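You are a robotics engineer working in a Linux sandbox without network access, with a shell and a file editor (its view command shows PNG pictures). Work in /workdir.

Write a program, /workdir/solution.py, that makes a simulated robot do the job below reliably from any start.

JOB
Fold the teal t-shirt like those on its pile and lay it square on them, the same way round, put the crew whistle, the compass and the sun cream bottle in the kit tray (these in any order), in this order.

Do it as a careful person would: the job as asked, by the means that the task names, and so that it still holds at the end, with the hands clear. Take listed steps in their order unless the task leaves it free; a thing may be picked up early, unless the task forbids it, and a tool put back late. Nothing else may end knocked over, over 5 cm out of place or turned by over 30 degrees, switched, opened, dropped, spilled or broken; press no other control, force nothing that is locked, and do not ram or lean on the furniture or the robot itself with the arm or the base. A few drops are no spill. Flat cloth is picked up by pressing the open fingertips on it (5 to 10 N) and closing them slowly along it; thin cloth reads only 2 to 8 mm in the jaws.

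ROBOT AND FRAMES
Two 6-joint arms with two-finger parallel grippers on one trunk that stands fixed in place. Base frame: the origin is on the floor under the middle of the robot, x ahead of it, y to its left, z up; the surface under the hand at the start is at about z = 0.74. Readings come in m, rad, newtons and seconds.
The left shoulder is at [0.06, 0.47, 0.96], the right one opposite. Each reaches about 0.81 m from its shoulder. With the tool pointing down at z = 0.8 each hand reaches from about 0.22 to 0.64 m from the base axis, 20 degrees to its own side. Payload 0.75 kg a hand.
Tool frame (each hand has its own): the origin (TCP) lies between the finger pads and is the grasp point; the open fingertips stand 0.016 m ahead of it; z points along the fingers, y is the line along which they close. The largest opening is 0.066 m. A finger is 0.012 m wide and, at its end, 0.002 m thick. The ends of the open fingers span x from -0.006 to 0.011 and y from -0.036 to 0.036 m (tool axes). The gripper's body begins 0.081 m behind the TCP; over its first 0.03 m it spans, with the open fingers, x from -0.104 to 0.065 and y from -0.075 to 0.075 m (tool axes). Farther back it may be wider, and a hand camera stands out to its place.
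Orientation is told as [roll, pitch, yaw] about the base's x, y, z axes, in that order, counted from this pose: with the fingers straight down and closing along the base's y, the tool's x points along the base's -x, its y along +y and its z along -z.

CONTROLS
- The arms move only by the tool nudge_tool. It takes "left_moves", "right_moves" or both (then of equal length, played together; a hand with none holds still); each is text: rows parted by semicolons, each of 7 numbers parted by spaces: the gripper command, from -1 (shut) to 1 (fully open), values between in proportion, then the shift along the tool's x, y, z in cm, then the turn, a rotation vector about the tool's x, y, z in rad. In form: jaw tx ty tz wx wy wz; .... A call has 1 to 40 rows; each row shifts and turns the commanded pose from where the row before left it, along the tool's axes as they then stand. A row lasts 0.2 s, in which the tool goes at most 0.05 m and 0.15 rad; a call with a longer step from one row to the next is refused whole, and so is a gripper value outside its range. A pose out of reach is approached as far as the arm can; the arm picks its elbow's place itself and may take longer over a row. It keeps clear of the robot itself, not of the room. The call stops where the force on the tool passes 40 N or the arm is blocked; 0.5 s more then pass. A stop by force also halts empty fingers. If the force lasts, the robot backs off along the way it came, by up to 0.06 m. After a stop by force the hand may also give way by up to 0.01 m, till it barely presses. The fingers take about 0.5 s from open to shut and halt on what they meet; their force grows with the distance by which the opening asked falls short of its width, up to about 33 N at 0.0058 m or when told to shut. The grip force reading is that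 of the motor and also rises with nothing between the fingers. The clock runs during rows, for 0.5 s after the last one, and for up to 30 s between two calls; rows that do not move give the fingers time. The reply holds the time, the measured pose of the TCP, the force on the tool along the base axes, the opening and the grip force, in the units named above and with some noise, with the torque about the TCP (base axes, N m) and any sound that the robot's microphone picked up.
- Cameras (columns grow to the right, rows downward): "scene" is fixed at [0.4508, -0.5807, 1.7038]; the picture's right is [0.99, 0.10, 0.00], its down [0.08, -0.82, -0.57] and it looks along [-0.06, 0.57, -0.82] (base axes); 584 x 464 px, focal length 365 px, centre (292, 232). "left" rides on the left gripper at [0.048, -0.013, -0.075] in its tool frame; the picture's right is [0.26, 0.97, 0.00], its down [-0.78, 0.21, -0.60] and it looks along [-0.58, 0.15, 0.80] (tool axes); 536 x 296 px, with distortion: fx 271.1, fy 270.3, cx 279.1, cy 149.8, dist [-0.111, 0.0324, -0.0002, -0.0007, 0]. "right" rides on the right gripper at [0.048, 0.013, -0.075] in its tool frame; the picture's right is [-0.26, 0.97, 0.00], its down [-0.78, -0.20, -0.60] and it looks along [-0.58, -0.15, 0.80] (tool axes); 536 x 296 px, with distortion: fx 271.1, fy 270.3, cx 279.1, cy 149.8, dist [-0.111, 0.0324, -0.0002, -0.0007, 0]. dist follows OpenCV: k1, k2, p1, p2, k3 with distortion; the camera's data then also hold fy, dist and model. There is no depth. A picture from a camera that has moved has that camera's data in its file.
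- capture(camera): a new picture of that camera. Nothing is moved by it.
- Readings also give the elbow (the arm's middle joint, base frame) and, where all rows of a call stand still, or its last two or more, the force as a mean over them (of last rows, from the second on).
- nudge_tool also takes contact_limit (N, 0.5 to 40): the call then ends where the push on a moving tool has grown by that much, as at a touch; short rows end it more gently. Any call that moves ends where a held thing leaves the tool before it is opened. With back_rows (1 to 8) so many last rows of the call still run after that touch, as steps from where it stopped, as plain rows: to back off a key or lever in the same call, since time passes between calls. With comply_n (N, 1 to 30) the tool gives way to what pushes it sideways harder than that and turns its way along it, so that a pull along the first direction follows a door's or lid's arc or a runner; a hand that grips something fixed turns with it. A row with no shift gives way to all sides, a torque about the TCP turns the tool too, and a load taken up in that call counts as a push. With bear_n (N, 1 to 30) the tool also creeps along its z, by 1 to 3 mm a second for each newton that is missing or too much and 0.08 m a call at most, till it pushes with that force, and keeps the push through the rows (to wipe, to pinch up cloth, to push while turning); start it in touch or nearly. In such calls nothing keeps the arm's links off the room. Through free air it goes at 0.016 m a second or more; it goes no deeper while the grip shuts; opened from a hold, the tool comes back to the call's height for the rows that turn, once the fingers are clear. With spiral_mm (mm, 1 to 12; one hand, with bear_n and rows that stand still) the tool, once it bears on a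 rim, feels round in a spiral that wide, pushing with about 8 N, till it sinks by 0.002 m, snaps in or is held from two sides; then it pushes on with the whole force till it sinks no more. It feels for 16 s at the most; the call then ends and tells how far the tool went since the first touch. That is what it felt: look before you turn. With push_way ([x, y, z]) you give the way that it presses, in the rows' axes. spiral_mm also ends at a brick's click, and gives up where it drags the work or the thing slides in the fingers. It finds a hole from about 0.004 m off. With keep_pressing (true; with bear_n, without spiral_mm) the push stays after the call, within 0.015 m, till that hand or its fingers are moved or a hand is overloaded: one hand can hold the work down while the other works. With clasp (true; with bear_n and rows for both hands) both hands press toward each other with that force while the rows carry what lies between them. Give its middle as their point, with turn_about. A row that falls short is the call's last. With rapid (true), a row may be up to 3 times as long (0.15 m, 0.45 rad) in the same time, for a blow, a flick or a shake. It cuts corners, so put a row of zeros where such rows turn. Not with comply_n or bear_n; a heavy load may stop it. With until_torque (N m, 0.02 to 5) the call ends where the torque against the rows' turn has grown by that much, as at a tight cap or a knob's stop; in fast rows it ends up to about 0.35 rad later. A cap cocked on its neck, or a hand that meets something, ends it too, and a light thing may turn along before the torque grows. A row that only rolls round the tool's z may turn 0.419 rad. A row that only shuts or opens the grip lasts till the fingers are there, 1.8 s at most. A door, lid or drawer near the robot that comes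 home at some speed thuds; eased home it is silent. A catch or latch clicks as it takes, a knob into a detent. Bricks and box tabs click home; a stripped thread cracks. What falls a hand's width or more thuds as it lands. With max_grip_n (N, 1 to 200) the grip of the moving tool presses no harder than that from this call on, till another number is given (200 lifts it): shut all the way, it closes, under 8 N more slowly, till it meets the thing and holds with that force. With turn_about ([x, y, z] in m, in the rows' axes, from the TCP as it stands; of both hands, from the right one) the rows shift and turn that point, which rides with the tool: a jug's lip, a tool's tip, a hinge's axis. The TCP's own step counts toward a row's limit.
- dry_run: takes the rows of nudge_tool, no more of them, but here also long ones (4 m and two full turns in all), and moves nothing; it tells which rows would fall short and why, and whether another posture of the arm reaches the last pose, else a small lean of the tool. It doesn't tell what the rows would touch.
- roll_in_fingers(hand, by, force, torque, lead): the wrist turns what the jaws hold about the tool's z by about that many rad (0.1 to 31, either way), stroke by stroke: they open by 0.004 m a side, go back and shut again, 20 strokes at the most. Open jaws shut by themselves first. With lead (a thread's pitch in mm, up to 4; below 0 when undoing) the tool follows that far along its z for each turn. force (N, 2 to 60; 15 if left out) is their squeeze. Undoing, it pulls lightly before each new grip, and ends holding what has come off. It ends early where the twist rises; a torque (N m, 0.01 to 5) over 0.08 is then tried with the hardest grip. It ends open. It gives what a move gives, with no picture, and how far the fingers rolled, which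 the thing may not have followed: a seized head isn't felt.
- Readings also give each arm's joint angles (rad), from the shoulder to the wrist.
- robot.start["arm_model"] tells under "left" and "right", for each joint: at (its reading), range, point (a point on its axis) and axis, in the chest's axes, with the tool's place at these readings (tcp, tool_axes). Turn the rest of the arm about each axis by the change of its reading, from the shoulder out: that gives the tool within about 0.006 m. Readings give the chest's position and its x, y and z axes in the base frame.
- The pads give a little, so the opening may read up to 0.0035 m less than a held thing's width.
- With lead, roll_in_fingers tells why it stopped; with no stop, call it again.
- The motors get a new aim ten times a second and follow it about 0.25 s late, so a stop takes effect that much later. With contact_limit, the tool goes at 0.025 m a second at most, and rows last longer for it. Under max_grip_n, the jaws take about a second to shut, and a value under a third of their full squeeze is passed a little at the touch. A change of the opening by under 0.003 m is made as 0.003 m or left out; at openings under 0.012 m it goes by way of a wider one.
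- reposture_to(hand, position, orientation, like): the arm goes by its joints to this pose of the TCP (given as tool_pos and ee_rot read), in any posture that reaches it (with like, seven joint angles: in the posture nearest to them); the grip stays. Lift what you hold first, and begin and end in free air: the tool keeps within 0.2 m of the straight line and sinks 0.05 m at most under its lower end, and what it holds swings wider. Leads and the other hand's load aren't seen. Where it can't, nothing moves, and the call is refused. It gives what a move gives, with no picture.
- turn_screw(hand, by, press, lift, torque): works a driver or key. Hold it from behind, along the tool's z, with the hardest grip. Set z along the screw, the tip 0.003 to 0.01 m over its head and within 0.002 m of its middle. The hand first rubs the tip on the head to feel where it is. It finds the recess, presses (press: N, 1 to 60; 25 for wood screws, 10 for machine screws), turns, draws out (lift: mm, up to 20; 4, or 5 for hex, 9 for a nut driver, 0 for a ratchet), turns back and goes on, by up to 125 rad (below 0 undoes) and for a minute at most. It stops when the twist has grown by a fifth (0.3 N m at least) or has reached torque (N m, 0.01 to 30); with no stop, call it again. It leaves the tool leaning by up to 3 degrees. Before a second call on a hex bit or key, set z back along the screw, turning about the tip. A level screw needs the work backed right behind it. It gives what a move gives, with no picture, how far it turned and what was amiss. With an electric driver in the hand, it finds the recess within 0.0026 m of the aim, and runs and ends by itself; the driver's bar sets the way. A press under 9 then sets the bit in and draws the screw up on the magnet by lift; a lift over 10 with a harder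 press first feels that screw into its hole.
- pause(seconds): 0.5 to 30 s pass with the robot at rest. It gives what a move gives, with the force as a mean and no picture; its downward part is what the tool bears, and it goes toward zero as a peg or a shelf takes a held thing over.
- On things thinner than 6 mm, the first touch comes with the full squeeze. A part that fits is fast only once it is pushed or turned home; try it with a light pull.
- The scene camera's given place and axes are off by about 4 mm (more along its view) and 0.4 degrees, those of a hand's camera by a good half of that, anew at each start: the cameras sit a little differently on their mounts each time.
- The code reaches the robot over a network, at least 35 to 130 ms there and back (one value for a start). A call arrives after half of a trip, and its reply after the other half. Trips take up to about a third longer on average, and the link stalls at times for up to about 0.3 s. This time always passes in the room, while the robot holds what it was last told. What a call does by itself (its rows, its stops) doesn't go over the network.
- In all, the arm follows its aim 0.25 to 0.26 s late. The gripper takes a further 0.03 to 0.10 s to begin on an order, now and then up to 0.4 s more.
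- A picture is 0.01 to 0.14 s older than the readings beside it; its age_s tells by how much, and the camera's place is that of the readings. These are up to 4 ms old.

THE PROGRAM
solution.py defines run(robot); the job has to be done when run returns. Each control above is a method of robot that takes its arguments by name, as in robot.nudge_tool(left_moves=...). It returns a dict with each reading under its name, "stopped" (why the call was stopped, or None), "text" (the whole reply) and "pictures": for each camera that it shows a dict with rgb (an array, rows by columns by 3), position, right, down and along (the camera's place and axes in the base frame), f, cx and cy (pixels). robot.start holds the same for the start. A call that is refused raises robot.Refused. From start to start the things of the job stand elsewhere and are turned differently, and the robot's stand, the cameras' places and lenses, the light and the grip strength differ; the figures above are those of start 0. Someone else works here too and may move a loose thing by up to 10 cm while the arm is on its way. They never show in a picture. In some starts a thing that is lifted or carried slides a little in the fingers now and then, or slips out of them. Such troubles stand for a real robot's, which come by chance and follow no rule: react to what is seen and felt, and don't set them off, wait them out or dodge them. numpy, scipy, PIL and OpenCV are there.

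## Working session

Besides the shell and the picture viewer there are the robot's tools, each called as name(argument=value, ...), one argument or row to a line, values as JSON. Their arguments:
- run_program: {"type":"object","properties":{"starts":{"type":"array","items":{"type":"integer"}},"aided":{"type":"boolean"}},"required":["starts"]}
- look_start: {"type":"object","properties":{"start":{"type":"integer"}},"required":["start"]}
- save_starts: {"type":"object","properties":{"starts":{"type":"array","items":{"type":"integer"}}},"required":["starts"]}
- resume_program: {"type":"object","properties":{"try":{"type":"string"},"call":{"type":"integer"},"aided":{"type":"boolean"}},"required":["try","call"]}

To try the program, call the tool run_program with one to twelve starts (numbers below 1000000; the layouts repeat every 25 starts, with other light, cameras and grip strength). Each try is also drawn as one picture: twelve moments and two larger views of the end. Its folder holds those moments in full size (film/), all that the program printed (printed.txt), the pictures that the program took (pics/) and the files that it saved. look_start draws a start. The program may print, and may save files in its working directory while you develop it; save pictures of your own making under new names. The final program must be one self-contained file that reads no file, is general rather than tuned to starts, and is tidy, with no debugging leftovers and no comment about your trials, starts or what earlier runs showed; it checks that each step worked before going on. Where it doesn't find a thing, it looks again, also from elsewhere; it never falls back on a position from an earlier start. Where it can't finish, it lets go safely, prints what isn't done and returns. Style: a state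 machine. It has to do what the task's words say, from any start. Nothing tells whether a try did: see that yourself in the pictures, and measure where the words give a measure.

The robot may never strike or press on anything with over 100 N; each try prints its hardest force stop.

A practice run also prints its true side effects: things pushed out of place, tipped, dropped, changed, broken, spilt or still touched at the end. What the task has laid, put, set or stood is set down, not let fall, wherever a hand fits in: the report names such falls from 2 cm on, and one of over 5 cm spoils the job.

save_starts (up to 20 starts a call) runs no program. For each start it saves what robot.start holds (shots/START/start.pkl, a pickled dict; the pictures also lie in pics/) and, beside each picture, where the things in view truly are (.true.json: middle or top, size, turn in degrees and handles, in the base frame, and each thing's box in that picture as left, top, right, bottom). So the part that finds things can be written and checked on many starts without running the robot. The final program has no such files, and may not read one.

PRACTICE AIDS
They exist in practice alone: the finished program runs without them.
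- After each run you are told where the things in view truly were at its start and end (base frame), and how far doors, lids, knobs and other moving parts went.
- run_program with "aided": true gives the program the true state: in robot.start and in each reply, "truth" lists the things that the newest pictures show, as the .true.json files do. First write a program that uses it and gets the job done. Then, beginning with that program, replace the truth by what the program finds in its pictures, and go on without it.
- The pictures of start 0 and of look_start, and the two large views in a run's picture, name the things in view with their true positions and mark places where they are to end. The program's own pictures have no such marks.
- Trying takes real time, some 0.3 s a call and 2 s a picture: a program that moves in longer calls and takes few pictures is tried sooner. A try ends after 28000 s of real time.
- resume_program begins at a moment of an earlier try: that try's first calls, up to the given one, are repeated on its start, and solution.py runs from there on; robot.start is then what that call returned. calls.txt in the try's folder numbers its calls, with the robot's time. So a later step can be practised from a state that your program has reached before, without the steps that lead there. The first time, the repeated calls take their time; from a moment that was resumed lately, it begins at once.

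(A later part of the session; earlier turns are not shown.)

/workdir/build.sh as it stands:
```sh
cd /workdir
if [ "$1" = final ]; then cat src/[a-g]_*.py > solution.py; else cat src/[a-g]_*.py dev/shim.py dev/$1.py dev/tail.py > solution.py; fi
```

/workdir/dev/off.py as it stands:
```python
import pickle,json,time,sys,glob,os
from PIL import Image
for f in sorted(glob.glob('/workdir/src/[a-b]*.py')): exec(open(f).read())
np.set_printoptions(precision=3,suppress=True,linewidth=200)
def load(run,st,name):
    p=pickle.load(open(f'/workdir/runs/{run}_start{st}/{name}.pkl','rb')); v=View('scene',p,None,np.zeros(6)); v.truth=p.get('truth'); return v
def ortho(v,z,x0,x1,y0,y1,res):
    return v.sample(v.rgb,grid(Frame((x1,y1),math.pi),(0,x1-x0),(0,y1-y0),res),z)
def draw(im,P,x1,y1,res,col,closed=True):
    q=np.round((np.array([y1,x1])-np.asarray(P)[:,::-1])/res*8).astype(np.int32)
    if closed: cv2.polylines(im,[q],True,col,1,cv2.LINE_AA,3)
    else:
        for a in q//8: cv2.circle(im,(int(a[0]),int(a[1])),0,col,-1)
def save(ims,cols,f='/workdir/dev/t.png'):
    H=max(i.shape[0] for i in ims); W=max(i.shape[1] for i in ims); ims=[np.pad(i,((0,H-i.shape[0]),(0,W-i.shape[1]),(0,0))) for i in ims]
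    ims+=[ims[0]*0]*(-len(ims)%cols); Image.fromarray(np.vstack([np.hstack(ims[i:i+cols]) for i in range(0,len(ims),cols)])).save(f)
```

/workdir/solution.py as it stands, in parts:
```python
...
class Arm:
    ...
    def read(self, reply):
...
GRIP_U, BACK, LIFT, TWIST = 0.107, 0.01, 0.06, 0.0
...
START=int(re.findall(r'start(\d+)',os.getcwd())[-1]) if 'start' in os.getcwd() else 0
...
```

```bash
cd /workdir; cat src/d_transfer.py
```

```text
# ---------------------------------------------------------------- stacking the shirt

PILE_TOP = TABLE + 0.042
PILE_LENGTH, PILE_WIDTH = 0.229, 0.189
GRIP_TO_PIVOT = 0.175                  # a packet drawn by its fold turns about a point this far behind the grip
PIVOT_AT = (0.44, 0.025)               # where it has room to turn
OVERSWING = 0.22                       # how much farther it turns than the hand
SWING_DRIFT = 0.025                    # how far it would drift toward the hand's side in each quarter turn
GRIP_U, BACK, LIFT, TWIST = 0.107, 0.01, 0.06, 0.0
DRAG_STRETCH = 0.022                   # how much the pinched side gives when the packet is drawn by it


class Packet:
    """A folded shirt. Its frame has its origin in the middle of the fold, and u points to the collar."""

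    def __init__(self, frame, length=PILE_LENGTH, width=PILE_WIDTH):
        self.frame, self.length, self.width = frame, length, width
        self.middle = frame.moved(u=length / 2)

    def distance(self, xy):
        return np.linalg.norm(np.maximum(0, np.abs(self.middle.local(xy)) - (self.length / 2, self.width / 2)))


def measure_packet(view, guess, z):
    """The folded shirt that lies about at this frame with its edges at this height, or None."""
    frame, fit = fit_outline([view], guess, rectangle(0, 0.4, PILE_WIDTH / 2), (0.07, 0.0), 0.16, z, turn_spread=0.2)
    sides = np.array([side_of(view, frame, (-1, 0), (-0.03, -0.05), (0.03, 0.05), z),
                      side_of(view, frame, (0, 1), (0.02, 0.06), (0.2, 0.13), z),
                      side_of(view, frame, (0, -1), (0.02, -0.13), (0.2, -0.06), z),
                      side_of(view, frame, (1, 0), (0.16, -0.025), (0.28, 0.025), z - 0.008) + 0.011])
    if fit.sum() < 0.12 or np.isnan(sides).sum() > 2:
        return None
    fold, left, right, collar = np.where(np.isnan(sides), (0, PILE_WIDTH / 2, PILE_WIDTH / 2, PILE_LENGTH), sides)
    return Packet(frame.moved(-fold, (left - right) / 2), fold + collar, left + right)


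def lettering_angle(view, packet, z):
    """How far the line of white letters near the fold is turned against the packet's frame; None if it isn't seen."""
    places = grid(packet.frame, (0.025, 0.085), (-0.075, 0.075), 0.0015)
    red = view.sample(view.rgb[..., 0].astype(np.float32), places, z)
    cloth = view.sample(cloth_and_table(view)[0], places, z) > 0
    if cloth.mean() < 0.4:
        return None
    letters = packet.frame.local(places[red > max(1.5 * np.median(red[cloth]), (np.median(red[cloth]) + red.max()) / 2)])

    def sharpness(angle):
        counts = np.histogram(letters @ heading(angle), 120, (-0.005, 0.115))[0]
        return (np.diff(cv2.GaussianBlur(counts[None].astype(float), (0, 0), 1.5)) ** 2).sum()

    return max(np.arange(-0.25, 0.25, 0.005), key=sharpness) if len(letters) > 150 else None


def find_packet(rig, guess, z=TABLE + 0.012):
    """Looks for the folded shirt from above, from one side and if need be from others."""
    rig.make_room('right')
    for yaw in (-1.57, -0.7, 0.2):
        packet = measure_packet(rig.look_down('right', guess.at(0.11, 0), 1.16, yaw), guess, z)
        if packet:
            return packet
    raise Failed('the folded shirt is not to be seen')


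def find_pile(rig, guess, beside):
    """Looks for the pile where it was last seen, and then all over the table to the right of a line."""
    outline, z = rectangle(0, PILE_LENGTH - 0.008, PILE_WIDTH / 2), PILE_TOP - 0.008
    spots = [np.array(spot) for spot in ((0.38, -0.33), (0.38, -0.52), (0.56, -0.35), (0.56, -0.55))]
    if guess:
        spots.insert(0, guess.middle.origin)
    rig.make_room('right')
    for _ in range(7):
        spot = spots.pop(0) if len(spots) > 1 else spots[0]
        view = rig.look_down('right', spot, 1.18)
        frame = find_shape(view, outline, z, 0.7, (0.15, -0.8), (0.85, beside))
        pile = frame and measure_packet(view, frame, z)
        if pile and np.linalg.norm(pile.middle.origin - spot) < 0.035:
            middle = pile.frame.moved(u=PILE_LENGTH / 2 - 0.004, angle=(lettering_angle(view, pile, PILE_TOP) or 0.0) - 0.01)
            return Packet(middle.moved(u=-PILE_LENGTH / 2))
        if frame:
            spots.insert(0, frame.at(PILE_LENGTH / 2, 0))
    raise Failed('the pile is not to be seen')


def swing_path(arm, fold, angle):
    """Frames of the grip as the packet is drawn out and then round, by the arm's side, till its collar points this way."""
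    pivot, path = fold.moved(u=0.01 + GRIP_TO_PIVOT), []
    while len(path) < 80 and (rest := abs(wrap(pivot.angle - angle)) - OVERSWING) > 1e-3:
        ahead = pivot.moved(u=-0.015)
        if pivot.origin[0] < PIVOT_AT[0] and pivot.u[0] < -0.5 and arm.radius(ahead.at(-GRIP_TO_PIVOT, 0)) < 0.705:
            aside = wrap(math.atan2(pivot.origin[1] - PIVOT_AT[1], -0.25) - pivot.angle)
            pivot = ahead.moved(angle=np.clip(aside, -0.05, 0.05) * (arm.side > 0))
        else:
            step = min(0.1, rest) * arm.side
            pivot = Frame(pivot.at(-0.001, 0) - (0.0, SWING_DRIFT * step * abs(pivot.u[0])), pivot.angle + step)
        path.append(pivot.moved(u=-GRIP_TO_PIVOT))
    return path


def swing_round(rig, packet, angle):
    """Draws the packet round by its fold till it heads this way. Gives the frame where it should then lie."""
    hand = rig.nearer_hand(packet.frame.origin - (0.0, 0.015))
    arm, inset = rig.arms[hand], 0.036
    fold = Frame(packet.frame.origin, wrap(packet.frame.angle + arm.side * math.pi / 2) - arm.side * math.pi / 2)
    across = arm.side * math.pi / 2

    def plan(hand, view):
        outward = np.sign(fold.v @ (fold.origin - arm.shoulder[:2])) * np.clip(8 * (arm.radius(fold.origin) - 0.59), 0, 0.7)
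        edge = side_of(view, fold, (-1, 0), (-0.03, -0.03), (0.05, 0.03), TABLE + 0.01) if view else 0.0
        return Pinch(fold.at(inset - np.nan_to_num(edge), 0), -fold.u, fold.angle + across, inset + 0.018, fold.u * 0.04 + fold.v * outward, 14.0, 0.02)

    rig.make_room(hand)
    pinch_up(rig, [hand], plan)
    grips = swing_path(arm, fold, angle)
    path = [arm.goal.but(z=TABLE + 0.028)] + [Pose(grip.origin, TABLE + 0.028, grip.angle + across) for grip in grips]
    onward = -grips[-1].u
    draw(rig, {hand: path + [path[-1].but(z=TABLE + 0.018, by=onward * 0.005, lean=onward * 0.1)]}, 0.025)
    let_go(rig, {hand: onward}, 0.01)
    return Frame(grips[-1].at(-0.03, 0), angle)


def brush_collar(rig, packet):
    """Strokes the fingertips over the packet toward the neck, which lays down a collar that has curled back."""
    hand = rig.nearer_hand(packet.frame.at(packet.length, 0))
    rig.make_room(hand)
    stroke = [Pose(packet.frame.at(u, 0), TABLE + height, packet.frame.angle, gap=0.036)
              for u, height in ((0.08, 0.14), (0.08, 0.04), (0.16, 0.026), (0.25, 0.016), (0.26, 0.1))]
    rig.move({hand: [rig.arms[hand].goal.but(z=max(0.88, rig.arms[hand].goal.z))] + stroke[:1]})
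    rig.move({hand: stroke[1:]}, step=0.02)


def draw_onto(rig, packet, pile):
    """Draws the packet by its right side up over the pile's edge and across it."""
    arm, inset, frame = rig.arms['right'], 0.044, packet.middle

    def plan(hand, view):
        edge = side_of(view, frame, (0, -1), (-0.04, -0.13), (0.04, -0.03), TABLE + 0.01) if view else np.nan
        edge = packet.width / 2 if np.isnan(edge) else edge
        return Pinch(frame.at(GRIP_U - packet.length / 2, inset - edge), -frame.v, frame.angle, inset + 0.018, frame.v * 0.04, 14.0, 0.02)

    pinch_up(rig, ['right'], plan)
    grip_u, grip_v = frame.local(arm.tip)
    end = grip_v - DRAG_STRETCH
    places = [(PILE_WIDTH / 2 + 0.04, LIFT), (PILE_WIDTH / 2 - 0.04, LIFT), (end + 0.05, LIFT - 0.025), (end, 0.022), (end + BACK, 0.02)]
    twist = np.clip(13 * (grip_u - 0.008), -0.2, 0.2) + TWIST
    path = [Pose(pile.middle.at(grip_u - 0.005, v), PILE_TOP + height, pile.frame.angle + twist) for v, height in places]
    draw(rig, {'right': [arm.goal.but(z=TABLE + 0.03)] + path}, 0.02)
    let_go(rig, {'right': -pile.frame.v}, 0.025)
```

```bash
cd /workdir; cat src/e_things.py src/f_kit.py
```

```text
# ---------------------------------------------------------------- seeing the kit

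def oval(half_u, half_v, rounding):
    """A rectangle with rounded corners."""
    angles = np.linspace(0, 2 * math.pi, 20, endpoint=False) + math.pi / 20
    ring = np.c_[np.cos(angles), np.sin(angles)]
    return rounding * ring + np.sign(ring) * (half_u - rounding, half_v - rounding)


class Shape:
    """One way for a thing to rest, as upright prisms, the first round the place where it is gripped.

    The jaws should close along v, or within the slack (rad) of it. It looks the same after a turn by the period.
    """

    def __init__(self, outlines, height, grip_height=0.003, period=math.pi, slack=0.4):
        self.outlines, self.height, self.grip_height, self.period, self.slack = outlines, height, grip_height, period, slack

    def width(self, angle=0.0):
        """What the jaws meet when they are turned by this angle against the thing."""
        return np.ptp(self.outlines[0] @ heading(angle + math.pi / 2))

    def silhouette(self, view, frame, corner, size):
        image = np.zeros(size[::-1], np.uint8)
        for outline in self.outlines:
            points = [np.c_[frame.world(outline), np.full(len(outline), z)] for z in (TABLE, TABLE + self.height)]
            pixels = np.round(16 * (view.project(np.vstack(points)) - corner)).astype(np.int32)
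            cv2.fillConvexPoly(image, cv2.convexHull(pixels), 1, shift=4)
        return image > 0


class Thing:
    """A rigid thing: its hue (degrees; None for grey), least saturation, how far apart its coloured parts lie, its shapes."""

    def __init__(self, name, hue, saturation, span, shapes):
        self.name, self.hue, self.saturation, self.span, self.shapes = name, hue, saturation, span, shapes


MOUTHPIECE = rectangle(0.0, 0.039, 0.004)
WHISTLE = Thing('whistle', (85, 150), 0.3, 0.0, [Shape([oval(0.0115, 0.0115, 0.0115), MOUTHPIECE + (0, side * 0.0075)], 0.019,
                                                  period=2 * math.pi) for side in (1, -1)])
COMPASS = Thing('compass', (-20, 21), 0.24, 0.052, [Shape([oval(0.024, 0.024, 0.024)], 0.018, period=0.0, slack=math.pi)])
BOTTLE = Thing('sun cream bottle', (33, 58), 0.55, 0.052, [Shape([oval(0.021, 0.014, 0.011)], 0.068, grip_height=0.035, slack=math.pi),
                                                    Shape([oval(0.035, 0.021, 0.005)], 0.026)])
TRAY = Thing('kit tray', None, 0.0, 0.0, [Shape([rectangle(-0.085, 0.085, 0.075)], 0.035)])
KIT = (COMPASS, WHISTLE, BOTTLE)


class Sighting:
    """Where a thing is, how it rests, how well that fits the picture and how much of it was in view."""

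    def __init__(self, frame, shape, fit, in_view):
        self.frame, self.shape, self.fit, self.in_view = frame, shape, fit, in_view

    @property
    def footprint(self):
        return cv2.convexHull(self.frame.world(np.vstack(self.shape.outlines)).astype(np.float32))

    def at(self, xy):
        return Sighting(Frame(xy, self.frame.angle), self.shape, self.fit, self.in_view)

    def distance(self, xy):
        """How far a point is from the thing's rim."""
        return abs(cv2.pointPolygonTest(self.footprint, tuple(map(float, xy)), True))


def over_table(xy):
    return (xy[..., 0] > 0.185) & (xy[..., 0] < 0.8) & (np.abs(xy[..., 1]) < 0.76)


def colour_masks(view, thing):
    """Masks of the thing's colour over the table, and of the robot, which may hide some of it."""
    hue, saturation, value = cv2.cvtColor(cv2.GaussianBlur(view.rgb, (0, 0), 0.7).astype(np.float32), cv2.COLOR_RGB2HSV).transpose(2, 0, 1)
    pixels = np.dstack(np.meshgrid(*map(np.arange, hue.shape[::-1])))
    inside = over_table(view.on_level(pixels, TABLE + 0.02)).reshape(hue.shape)
    table = inside & (value > 100) & (hue > 25) & (hue < 70) & (saturation > 0.14) & (saturation < 0.45)
    table_saturation, table_value = (np.median(saturation[table]), np.median(value[table])) if table.any() else (0.25, 180)
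    robot = (value < 0.42 * table_value) & (saturation < 0.42)
    if thing.hue is None:
        mask = (saturation < 0.68 * table_saturation) & (value > 0.45 * table_value)
    else:
        mask = ((hue - thing.hue[0]) % 360 < thing.hue[1] - thing.hue[0]) & (saturation > thing.saturation) & (value > 0.2 * table_value)
    mask = cv2.morphologyEx((mask & inside & ~robot).astype(np.uint8), cv2.MORPH_OPEN, square(3 if thing.hue is None else 1))
    return cv2.morphologyEx(mask, cv2.MORPH_CLOSE, square(3)), cv2.dilate(cv2.erode(robot.astype(np.uint8), square(4)), square(7))


def fit_blob(view, thing, rim, robot):
    """The place and shape of the thing whose silhouette covers a blob best."""
    left, top, width, height = cv2.boundingRect(rim)
    margin = max(width, height) // 2 + 4
    corner, size = np.array([left, top]) - margin, (width + 2 * margin, height + 2 * margin)
    visible = cv2.warpAffine(1 - robot, np.c_[np.eye(2), -corner], size) > 0
    blob = (cv2.fillPoly(np.zeros(size[::-1], np.uint8), [rim - corner], 1) > 0) & visible
    best = None

    def middle(mask, shape):
        return view.on_level(np.argwhere(mask).mean(0)[::-1] + corner, TABLE + shape.height / 2)[0]

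    for shape in thing.shapes if blob.any() else []:
        aim = middle(blob, shape)
        for angle in np.arange(0, shape.period + 1e-3, math.radians(5)):
            frame = Frame(aim, angle)
            for _ in range(3):
                drawn = shape.silhouette(view, frame, corner, size) & visible
                frame = Frame(frame.origin + aim - middle(drawn, shape), angle) if drawn.any() else frame
            drawn = shape.silhouette(view, frame, corner, size)
            fit = (drawn & blob).sum() / (drawn & visible | blob).sum()
            if best is None or fit > best.fit:
                best = Sighting(frame, shape, fit, (drawn & visible).sum() / max(1, drawn.sum()))
    return best


def patches(view, mask, span):
    """The rims of a mask's patches, in groups: those within a span of a larger one belong to it."""
    groups = []
    for rim in sorted(cv2.findContours(mask, cv2.RETR_EXTERNAL, cv2.CHAIN_APPROX_NONE)[0], key=len, reverse=True):
        place = view.on_level(rim.mean(0), TABLE + 0.02)[0]
        group = next((rims for middle, rims in groups if np.linalg.norm(place - middle) < span), None)
        if group is None:
            groups.append((place, [rim]))
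        elif len(rim) > 0.1 * len(group[0]):
            group.append(rim)
    return [rims for _, rims in groups]


def find_thing(view, thing):
    """The best sighting of a thing in a picture, or None."""
    mask, robot = colour_masks(view, thing)
    cloth, sightings = cloth_and_table(view)[0], []
    footprint = sum(cv2.contourArea(outline.astype(np.float32)) for outline in thing.shapes[0].outlines)
    for rims in patches(view, mask, thing.span):
        rim = cv2.convexHull(np.vstack(rims)) if len(thing.shapes[0].outlines) == 1 else rims[0]
        if not 0.3 < cv2.contourArea(view.on_level(rim, TABLE + 0.02).astype(np.float32)) / footprint < 8:
            continue
        around = cv2.polylines(np.zeros_like(mask), [rim], True, 1, 9) > mask
        if cloth[around].mean() < 0.4:
            sightings.append(fit_blob(view, thing, rim, robot))
    least_fit = 0.55 if view.arm else 0.3
    return max((seen for seen in sightings if seen and seen.fit > least_fit and seen.in_view > 0.3), key=lambda seen: seen.fit * seen.in_view, default=None)


# ---------------------------------------------------------------- handling the kit

TRAY_FLOOR = 0.004
RELAY = np.array([0.40, 0.0])          # where one hand sets a thing down for the other
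SEARCH_SPOTS = [np.array(spot) for spot in ((0.36, 0.42), (0.54, 0.42), (0.32, 0.60), (0.52, 0.60), (0.58, -0.30), (0.58, -0.50),
                                            (0.45, 0.15), (0.45, -0.10), (0.36, -0.58), (0.28, 0.20), (0.28, -0.10))]
SLOTS = {COMPASS: (-0.02, -0.03, math.pi / 2), WHISTLE: (-0.022, 0.036, 0.0), BOTTLE: (0.04, 0.0, 0.0)}    # u is toward the robot


class Survey:
    """Where the tray and the things of the kit were last seen."""

    def __init__(self, rig):
        self.rig, self.seen, self.latest = rig, {}, {}

    def note(self, view):
        self.latest = {thing: find_thing(view, thing) for thing in (TRAY,) + KIT}
        for thing, seen in self.latest.items():
            if seen and (thing not in self.seen or view.arm and seen.fit > 0.7 and seen.in_view > 0.9):
                self.seen[thing] = seen
        return self.latest

    def locate(self, thing):
        """Looks at the thing from straight above: where it was last seen, and then all over the table."""
        if thing not in self.seen:
            self.note(self.rig.look('scene'))
        spots, second_looks = list(SEARCH_SPOTS), 4
        if thing in self.seen:
            last = self.seen[thing].frame.origin
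            spots = [last] + sorted(spots, key=lambda spot: np.linalg.norm(spot - last))
        while spots:
            spot = spots.pop(0)
            hand = self.rig.nearer_hand(spot)
            self.rig.make_room(hand)
            seen = self.note(self.rig.look_down(hand, spot, 1.16 if thing is TRAY else 1.08, SIDE[hand] * (1.57, 0.6)[second_looks % 2]))[thing]
            if seen and seen.fit > 0.65 and seen.in_view > 0.9 and np.linalg.norm(seen.frame.origin - spot) < 0.07:
                self.seen[thing] = seen
                return seen
            if seen and second_looks:
                spots.insert(0, seen.frame.origin)
                second_looks -= 1
        self.seen.pop(thing, None)
        raise Failed('the %s is not to be seen' % thing.name)

    def others(self, thing):
        return [seen for other, seen in self.seen.items() if other is not thing]


def inside_tray(seen, tray):
    return seen and (np.abs(tray.frame.local(seen.footprint[:, 0])) < (0.088, 0.078)).all()


def grip_pose(shape, xy, yaw, tilt, gap):
    """The pose with the pads round a thing that stands on the table, the fingers tilted in the pads' plane."""
    lean = tilt * heading(yaw)
    return Pose(xy + lean * min(FINGERTIP, (shape.height - shape.grip_height) / 2), TABLE + shape.grip_height + 0.011 * abs(tilt), yaw, lean, gap)


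def turns_of(angle, period):
    """The yaws within the wrist's range that differ from this one by whole periods."""
    return [yaw for yaw in wrap(angle, period) + period * np.arange(-8, 9) if abs(yaw) < 1.9]


def easiest(rig, hand, poses, cost):
    """The cheapest of the poses that clears the robot; a lean that the arm has to add counts as a cost."""
    arm = rig.arms[hand]
    poses = sorted(poses, key=lambda pose: cost(pose) + 3 * np.linalg.norm(arm.leaning(pose).lean - pose.lean) + 0.1 * abs(pose.yaw))
    return next((pose for pose in poses[:30] if pose.xy[0] > 0.33 or rig.clears_body(hand, pose.but(by=(-0.006, 0.0), up=-0.004))), poses[0])


def plan_grip(rig, hand, seen, obstacles):
    """The pose in which to grip a thing: square to it, upright, and with room for the fingers, as far as can be."""
    shape, poses = seen.shape, []

    def askew(yaw):
        return abs(wrap(yaw - seen.frame.angle, math.pi))

    def cost(pose):
        fingers = [Frame(pose.xy, pose.yaw).at(0, side * (pose.gap / 2 + 0.006)) for side in (1, -1)]
        room = min([other.distance(finger) for other in obstacles for finger in fingers] + [0.02])
        return np.linalg.norm(pose.lean) + 40 * (0.02 - room) + (0.8 * askew(pose.yaw) if shape.period else 0.0)

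    for yaw in turns_of(seen.frame.angle, math.pi / 8):
        if askew(yaw) < shape.slack:
            gap = min(OPEN, shape.width(yaw - seen.frame.angle) + 0.024)
            poses += [grip_pose(shape, seen.frame.origin, yaw, tilt, gap) for tilt in np.linspace(-0.9, 0.9, 13)]
    pose = rig.arms[hand].leaning(easiest(rig, hand, poses, cost))
    return pose.but(up=abs(pose.axes[2, 1]) * pose.gap / 2)


def pick_up(rig, hand, thing, seen, obstacles):
    """Grips the thing after a last look at it. Gives how far the fingers are tilted against the thing."""
    arm, shape = rig.arms[hand], seen.shape
    rig.make_room(hand)
    pose = plan_grip(rig, hand, seen, obstacles)
    clear = shape.height + 0.01 - shape.grip_height
    over = pose.shifted((0.012, 0.0, -clear - 0.04)).but(gap=OPEN)
    rig.move({hand: [over.but(z=max(0.9, over.z)), over]})
    again = find_thing(rig.look(hand), thing)
    if not again or np.linalg.norm(again.frame.origin - seen.frame.origin) > 0.025:
        raise Failed('the %s is no longer where it was' % thing.name)
    twist = wrap(again.frame.angle - seen.frame.angle, math.pi) if shape.period else 0.0
    pose = pose.but(by=again.frame.origin - seen.frame.origin, yaw=pose.yaw + np.clip(twist / 2, -0.15, 0.15))
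    rig.move({hand: [pose.shifted((0.0, 0.0, -clear))]})
    rig.move({hand: [pose]}, step=0.015)
    rig.grip([hand], 0.0)
    if not 0.6 * shape.width() < arm.gap < pose.gap - 0.008:
        raise Failed('the fingers missed the %s' % thing.name)
    return math.atan2(-arm.axes[2, 0], -arm.axes[2, 2])


def carry(rig, hand, thing, via, end, obstacles):
    """Carries what the hand holds to a pose, low over the table and just over what is in the way, and sets it down."""
    arm, width = rig.arms[hand], rig.arms[hand].gap
    begin = arm.goal
    route = [begin.xy] + via + [end.xy]
    passed = np.vstack([np.linspace(a, b, 20) for a, b in zip(route, route[1:])])
    rise = max([0.02] + [height + 0.011 for near, height in obstacles if min(map(near, passed)) < 0.045])
    path = [begin.but(up=rise)] + [begin.toward(end, 0.6).but(xy=xy, z=begin.z + rise) for xy in via] + [end.but(z=begin.z + rise)]
    for leg, step in ((path, 0.025), ([end.but(up=0.012)], 0.015), ([end], 0.005)):
        rig.move({hand: leg}, step=step)
        if arm.gap < 0.6 * width:
            raise Failed('the %s slipped from the fingers' % thing.name)
    rig.grip([hand], min(OPEN, width + 0.014))
    clear = arm.goal.shifted((0.0, 0.0, -0.06))
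    rig.move({hand: [clear, clear.but(z=0.92)]}, step=0.02)


def slot_poses(thing, seen, grip_yaw, tilt, tray):
    """The poses that put the held thing in its place in the tray."""
    frame = min((tray.frame.moved(angle=quarter * math.pi / 2) for quarter in range(4)), key=lambda frame: frame.u[0])
    u, v, angle = SLOTS[thing]
    if thing is BOTTLE and seen.shape is not thing.shapes[0]:
        angle = math.pi / 2
    outline = np.vstack(seen.shape.outlines)
    middle = (outline.min(0) + outline.max(0)) / 2
    poses = []
    for yaw in turns_of(frame.angle + angle, math.pi):
        gripped = Frame(frame.at(u, v), seen.frame.angle + yaw - grip_yaw).at(*-middle)
        poses.append(grip_pose(seen.shape, gripped, yaw, tilt, 0.0).but(up=TRAY_FLOOR))
    return poses
```

```bash
cd /workdir; cat src/g_job.py; cat dev/shim.py dev/tail.py
```

```text
# ---------------------------------------------------------------- the job

MOST_VISITS = 10                       # to one state, for one thing


class Job:
    """The state machine. Each state does one step, checks it and gives the next state."""

    def __init__(self, robot):
        self.rig = Rig(robot)
        self.survey = Survey(self.rig)
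        self.shirt = self.shoulder_views = self.guess = self.packet = self.pile = None
        self.sleeves_out, self.brushed = HANDS, 0
        self.tray = self.thing = self.seen = self.hand = self.tilt = None
        self.stacked, self.packed = False, set()

    def run(self):
        retry_from = {self.find_shirt: self.find_shirt, self.fold_sleeves: self.check_sleeves, self.swing: self.check_packet,
                      self.brush_collar: self.check_packet, self.stack: self.check_packet, self.check_tray: self.check_tray,
                      self.find_thing: self.check_tray, self.pick_up: self.find_thing, self.pass_on: self.check_tray, self.put_in_tray: self.check_tray}
        state, visits = self.find_shirt, Counter()
        while state:
            visits[state, self.thing] += 1
            if visits[state, self.thing] > MOST_VISITS:
                print('Giving up at the step', state.__name__)
                break
            try:
                state = state()
            except Failed as reason:
                print('%s: %s' % (state.__name__, reason))
                self.rig.let_go_safely()
                state = retry_from.get(state)
        self.finish()

    def finish(self):
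        self.rig.let_go_safely()
        try:
            self.rig.park()
        except Failed as reason:
            print('park: %s' % reason)
        undone = [] if self.stacked else ['the t-shirt is not folded square onto its pile']
        undone += ['the %s is not in the kit tray' % thing.name for thing in KIT if thing not in self.packed]
        print('Not done: ' + '; '.join(undone) if undone else 'The job is done.')

    def find_shirt(self):
        rig = self.rig
        rig.park()
        scene = rig.look('scene')
        shirt = find_shape(scene, OUTLINE, CLOTH, 0.42, (0.1, -0.7), (0.95, 0.7))
        if shirt:
            shirt = calibrate([scene], shirt)[0]
        else:
            shirt = find_shape(rig.look_down('right', np.array([0.42, 0.0]), 1.22), OUTLINE, CLOTH, 0.42, (0.1, -0.7), (0.95, 0.7))
        if not shirt:
            raise Failed('the flat shirt is not to be seen')
        shirt, errors, fits = calibrate([scene] + calibration_views(rig, shirt), shirt)
        if min(fits['left'], fits['right']) < 0.6:
            raise Failed("the hands' pictures do not fit the shirt's outline")
        rig.correct(errors)
        self.survey.note(scene)
        self.shirt = shirt
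        return self.fold_hem

    def fold_hem(self):
        self.shirt = fold_hem_corners(self.rig, self.shirt)
        return self.fold_sleeves

    def fold_sleeves(self):
        fold_sleeves(self.rig, self.shirt, self.sleeves_out)
        return self.check_sleeves

    def check_sleeves(self):
        shirt = self.shirt
        self.shoulder_views = {hand: self.rig.look_down(hand, shirt.at(0.36, SIDE[hand] * 0.09), 1.05, -SIDE[hand] * 0.6) for hand in HANDS}
        self.sleeves_out = [hand for hand, view in self.shoulder_views.items()
                            if cloth_area(view, shirt, (0.2, 0.42), sorted((SIDE[hand] * 0.14, SIDE[hand] * 0.22))) > 0.003]
        return self.fold_sleeves if self.sleeves_out else self.fold_in_half

    def fold_in_half(self):
        self.guess = fold_in_half(self.rig, self.shirt, self.shoulder_views)
        return self.check_packet

    def check_packet(self):
        self.packet = find_packet(self.rig, self.guess)
        self.guess = self.packet.frame
        self.pile = find_pile(self.rig, self.pile, self.packet.middle.origin[1] - 0.12)
        if abs(wrap(self.packet.frame.angle - self.pile.frame.angle)) > 0.45:
            return self.swing
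        return self.brush_collar if self.packet.length < 0.214 and self.brushed < 2 else self.stack

    def swing(self):
        self.guess = swing_round(self.rig, self.packet, self.pile.frame.angle)
        return self.check_packet

    def brush_collar(self):
        self.brushed += 1
        brush_collar(self.rig, self.packet)
        return self.check_packet

    def stack(self):
        draw_onto(self.rig, self.packet, self.pile)
        return self.check_stack

    def check_stack(self):
        self.packet = find_packet(self.rig, self.pile.frame, PILE_TOP + 0.008)
        corners = self.pile.middle.local(self.packet.frame.world(rectangle(0, self.packet.length, self.packet.width / 2)))
        self.stacked = np.abs(np.abs(corners) - (PILE_LENGTH / 2, PILE_WIDTH / 2)).max() < 0.03
        return self.check_tray

    def check_tray(self):
        self.tray = self.survey.locate(TRAY)
        self.packed = {thing for thing in KIT if inside_tray(self.survey.latest[thing], self.tray)}
        return self.find_thing

    def find_thing(self):
        for self.thing in KIT:
            if self.thing not in self.packed:
                self.seen = self.survey.locate(self.thing)
                if not inside_tray(self.seen, self.tray):
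                    return self.pick_up
                self.packed.add(self.thing)
        return None

    def pick_up(self):
        rig, place = self.rig, self.seen.frame.origin
        packer = rig.nearer_hand(self.tray.frame.origin)
        self.hand = packer if rig.arms[packer].radius(place) < 0.64 else rig.nearer_hand(place)
        self.tilt = pick_up(rig, self.hand, self.thing, self.seen, self.survey.others(self.thing))
        return self.put_in_tray if self.hand == packer else self.pass_on

    def pass_on(self):
        arm = self.rig.arms[self.hand]
        via = np.array([np.clip(arm.goal.xy[0], 0.45, 0.58), arm.side * 0.1])
        return self.deliver([via], [grip_pose(self.seen.shape, RELAY, yaw, self.tilt, 0.0) for yaw in turns_of(0.0, math.pi / 8)])

    def put_in_tray(self):
        return self.deliver([], slot_poses(self.thing, self.seen, self.rig.arms[self.hand].goal.yaw, self.tilt, self.tray))

    def deliver(self, via, poses):
        """Sets the held thing down in the easiest of these poses, and notes where it left the hand."""
        arm = self.rig.arms[self.hand]
        end = easiest(self.rig, self.hand, poses, lambda pose: 0.1 * abs(pose.yaw - arm.goal.yaw))
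        obstacles = [(other.distance, other.shape.height) for other in self.survey.others(self.thing)]
        try:
            carry(self.rig, self.hand, self.thing, via, end, obstacles + [(self.pile.distance, PILE_TOP + 0.035 - TABLE)])
        finally:
            self.survey.seen[self.thing] = self.seen.at(arm.tip[:2])
        return self.check_tray


def run(robot):
    Job(robot).run()

# ================= dev shim
import os, re, time, pickle, traceback, sys as _sys
from PIL import Image
np.set_printoptions(precision=3, suppress=True, linewidth=200)
LOG=open('log.txt','w'); T0=time.time()
def log(*a): print(*a,file=LOG,flush=True)
_print=print
def print(*a,**k):
    _print(*a,**k)
    if not k: _print('SAID',*a,file=LOG,flush=True)
START=int(re.findall(r'start(\d+)',os.getcwd())[-1]) if 'start' in os.getcwd() else 0
_move,_look,_take,_init,_correct,_clears=Rig.move,Rig.look,Rig.take,Rig.__init__,Rig.correct,Rig.clears_body
class G: n=0; truth=None; rig=None; state=''
def init(s,robot):
    if 'arm_model' not in robot.start: robot.start['arm_model']=pickle.load(open('/workdir/shots/0/start.pkl','rb'))['arm_model']
    _init(s,robot); G.truth=robot.start.get('truth'); G.rig=s
def take(s,reply):
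    G.n+=1
    for l in reply['text'].split('\n'):
        if any(w in l for w in ('short','sound','heard','reach','body','thud')): log('      !',l[:230])
    if reply.get('stopped'): log('      ! STOP',reply['stopped'][:150])
    return _take(s,reply)
def move(s,paths,*a,**k):
    f=_sys._getframe(1)
    try: return _move(s,paths,*a,**k)
    finally:
        for h in paths:
            A=s.arms[h]
            log(f"{f.f_code.co_name[:10]:10s} c{G.n} t={s.reply['time']:.0f}/{time.time()-T0:.0f} {h[0]} {np.round(A.tip,3)} e={np.round((A.tip-paths[h][-1].point)*1000)} yaw={A.goal.yaw:.1f} tilt={math.degrees(math.acos(min(1,-A.axes[2,2]))):.0f} F={np.round(A.force)} gap={A.gap}")
def clears(s,hand,pose):
    ok=_clears(s,hand,pose); G.n+=1
    if not ok: log('   body',pose.point,round(pose.yaw,2),pose.lean)
    return ok
def thing(name):
    c=[t for t in G.truth or [] if t['name']==name and 'centre' in t]
    return max(c,key=lambda t:t['centre'][2]) if c else None
def look(s,camera,name=None):
    out=s.robot.capture(camera=camera); G.n+=1; v=View(camera,out['pictures'][camera],s.arms.get(camera),s.errors[camera]); name=name or f'{G.state}_{camera[0]}'
    k=0
    while os.path.exists(f'{name}{k}.pkl'): k+=1
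    name=f'{name}{k}'; p=dict(out['pictures'][camera]); p.update(position=v.position,right=v.axes[:,0],down=v.axes[:,1],along=v.axes[:,2],truth=out.get('truth'))
    pickle.dump(p,open(name+'.pkl','wb')); v.name=name; log('   pic',name,'c%d'%G.n)
    if out.get('truth'): G.truth=out['truth']
    return v
def correct(s,errors):
    pickle.dump(errors,open('errors.pkl','wb')); _correct(s,errors)
Rig.move,Rig.look,Rig.take,Rig.__init__,Rig.correct,Rig.clears_body=move,look,take,init,correct,clears
def spy(name,show):
    f=globals()[name]
    def g(*a,**k):
        r=f(*a,**k); t=show(r,*a)
        if t is not None: log('  ',name,t)
        return r
    globals()[name]=g
fr=lambda f:'(%.3f,%.3f,%.2f)'%(*f.origin,f.angle)
spy('press_and_close',lambda r,rig,p:'PINCH %s %s'%(G.state,{h[0]:rig.arms[h].gap for h in p}))
spy('measure_packet',lambda r,v,g,z:'%s %s L=%.3f W=%.3f rel %s %.2f'%(v.name,fr(r.frame),r.length,r.width,g.local(r.frame.origin),wrap(r.frame.angle-g.angle)) if r else 'NONE')
spy('find_thing',lambda r,v,t:'%s %s %s shape%d fit=%.2f view=%.2f'%(v.name,t.name[:7],fr(r.frame),t.shapes.index(r.shape),r.fit,r.in_view) if r else None)
spy('calibrate',lambda r,*a:'%s %s'%(fr(r[0]),{k:round(float(v),2) for k,v in r[2].items()}))
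spy('pick_up',lambda r,rig,h,t,*a:'PICK %s tilt %.2f gap %s'%(t.name,r,rig.arms[h].gap))
def wrap_state(n):
    f=getattr(Job,n)
    def g(self):
        G.state=n; log('STATE',n,'c%d'%G.n)
        pickle.dump({k:(vars(v) if isinstance(v,Frame) else (vars(v.frame),v.length,v.width)) for k,v in vars(self).items() if isinstance(v,(Frame,Packet))},open(n+'_state.pk','wb'))
        r=f(self)
        if n=='check_stack': log('STACK',np.round(self.pile.middle.local(self.packet.frame.world(rectangle(0,self.packet.length,self.packet.width/2)))*1000).astype(int).tolist())
        return r
    g.__name__=n; setattr(Job,n,g)
for n in 'find_shirt fold_hem fold_sleeves check_sleeves fold_in_half check_packet swing brush_collar stack check_stack find_thing pick_up pass_on put_in_tray check_tray'.split():
    if hasattr(Job,n): wrap_state(n)

_run=run
def run(robot):
    try: _run(robot)
    except Exception:
        import traceback; log('CRASH',traceback.format_exc())
```

```bash
cd /workdir; cat > dev/full.py <<'E'
VARIANTS={}
for i,s in enumerate([300,301,302,303,304,308,310,318,320,321,322,324]):
    VARIANTS[s]=[{},{},dict(LIFT=0.085)][i%3]
globals().update(VARIANTS.get(START,{}))
E
bash build.sh full; python -c "import ast;ast.parse(open('solution.py').read())"; cat dev/q.py; cat dev/gr.py
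```

```text
"""q.py run : the true lie of the shirt by stage (mm, in the frame of the packet's fold->neck or of the pile)"""
exec(open('/workdir/dev/off.py').read())
def shirt(T): return [t for t in T if t['name']=='teal t-shirt'][0]
def piles(T): return sorted([t for t in T if t['name']=='folded teal t-shirt' and 'centre' in t],key=lambda t:t['centre'][2])
def lie(S):
    C=np.array(S['corners'])[:,:2]; n=np.array(S['neck'][:2]); o=np.argsort(np.linalg.norm(C-n,axis=1)); f=C[o[2:]].mean(0)
    O=np.array(S['own_corners'])[:,:2]; h=O[:2].mean(0); F=Frame(f,math.atan2(*(n-f)[::-1])); return F,F.local(h)*1000,n,h
rows=[]
for run in sys.argv[1].split(','):
  for d in sorted(glob.glob(f'/workdir/runs/{run}_start*'),key=lambda d:int(d.split('start')[-1])):
    st=d.split('start')[-1]; L=open(d+'/log.txt').read()
    import re
    try:
        T=load(run,st,'check_stack_r0').truth; S=shirt(T)
        pics=[re.search(r'pic (\w+)',b).group(1) for b in L.split('STATE check_packet')[1:]]
        T0=[load(run,st,p).truth for p in pics]; P0=[p for p in (piles(load(run,st,os.path.basename(f)[:-4]).truth) for f in sorted(glob.glob(d+'/check_packet_r*.pkl'))) if p][0]
    except Exception as e: print(st,'none'); continue
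    P=piles(T) or P0; top=P[-1]; F=Frame(top['centre'][:2],math.radians(top['yaw']+90)); C=F.local(np.array(S['corners']))*1000; C=C[np.argsort(np.arctan2(C[:,1],C[:,0]))]
    hand=re.search(r'swing_roun|draw +c\d+ \S+ (\w)',L.split('STATE swing')[1]).group(1)
    A,B,D=lie(shirt(T0[0])),lie(shirt(T0[-1])),lie(S); mv=-1000*F.local(np.array(P0[-1]['centre']))
    i=lambda x:' '.join('%d'%round(a) for a in np.ravel(x))
    print(f"{st} {hand} pile{F.angle:+.2f} hem_v {A[1][1]:+.0f} {B[1][1]:+.0f} {D[1][1]:+.0f} hem_u {A[1][0]:.0f} | pre {i(F.local(B[0].origin)*1000+(105,0))} {wrap(B[0].angle-F.angle):+.2f} | top{wrap(D[0].angle-F.angle):+.2f} neck {i(F.local(D[2])*1000)} hem {i(F.local(D[3])*1000)} C {i(C)} z{S['top_z']:.3f} slab {i(mv)}")
    rows.append(np.r_[A[1][1],B[1][1],D[1][1],100*wrap(D[0].angle-F.angle),F.local(D[2])*1000,C.ravel(),1000*S['top_z']])
print('mean',np.mean(rows,0).round()); print('std ',np.std(rows,0).round())
exec(open('/workdir/dev/off.py').read())
import re
def piles(T): return sorted([t for t in T if t['name']=='folded teal t-shirt' and 'centre' in t],key=lambda t:t['centre'][2])
def rigid(T,f):
    S=[t for t in T if t['name']=='teal t-shirt'][0]; C=f.local(np.array(S['corners'])); m=C.mean(0); C-=m; C=C[np.argsort(np.arctan2(C[:,1],C[:,0]))]
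    N=rectangle(-0.097,0.097,0.092)[[3,2,1,0]]; return m,math.atan2((N[:,0]*C[:,1]-N[:,1]*C[:,0]).sum(),(N*C).sum()),f.local(np.array(S['centre']))
R=[]
for run in sys.argv[1].split(','):
  for d in sorted(glob.glob(f'/workdir/runs/{run}_start*')):
    st=d.split('start')[-1]; L=open(d+'/log.txt').read()
    if 'STATE check_stack' not in L: continue
    S=pickle.load(open(d+'/stack_state.pk','rb')); fr=lambda v:Frame(v[0]['origin'],v[0]['angle']).moved(u=v[1]/2); F=fr(S['pile']); K=fr(S['packet'])
    pics=re.findall(r'pic (\w+)',L.split('STATE stack')[0].split('STATE check_packet')[-1]); m0,a0,c0=rigid(load(run,st,pics[0]).truth,K); m1,a1,c1=rigid(load(run,st,'check_stack_r0').truth,F)
    tip=np.array(re.findall(r'press_and_ c\S+ \S+ r \[([^\]]*)\]',L.split('STATE stack')[1].split('STATE')[0])[-1].split(),float); g=K.local(tip)
    i=lambda x:' '.join('%+d'%round(a) for a in np.ravel(x)*1000)
    print(st,'L,W',i(S['packet'][1:]),'y %.2f'%K.origin[1],'pre mid',i(m0),'cen',i(c0),'%+.2f'%a0,'grip',i(g),'| post mid',i(m1),'cen',i(c1),'%+.2f'%a1)
    R.append([g[0]-c0[0],g[0],a0,a1,m1[0],m1[1],g[1]])
np.save('/workdir/dev/gr.npy',R)
```

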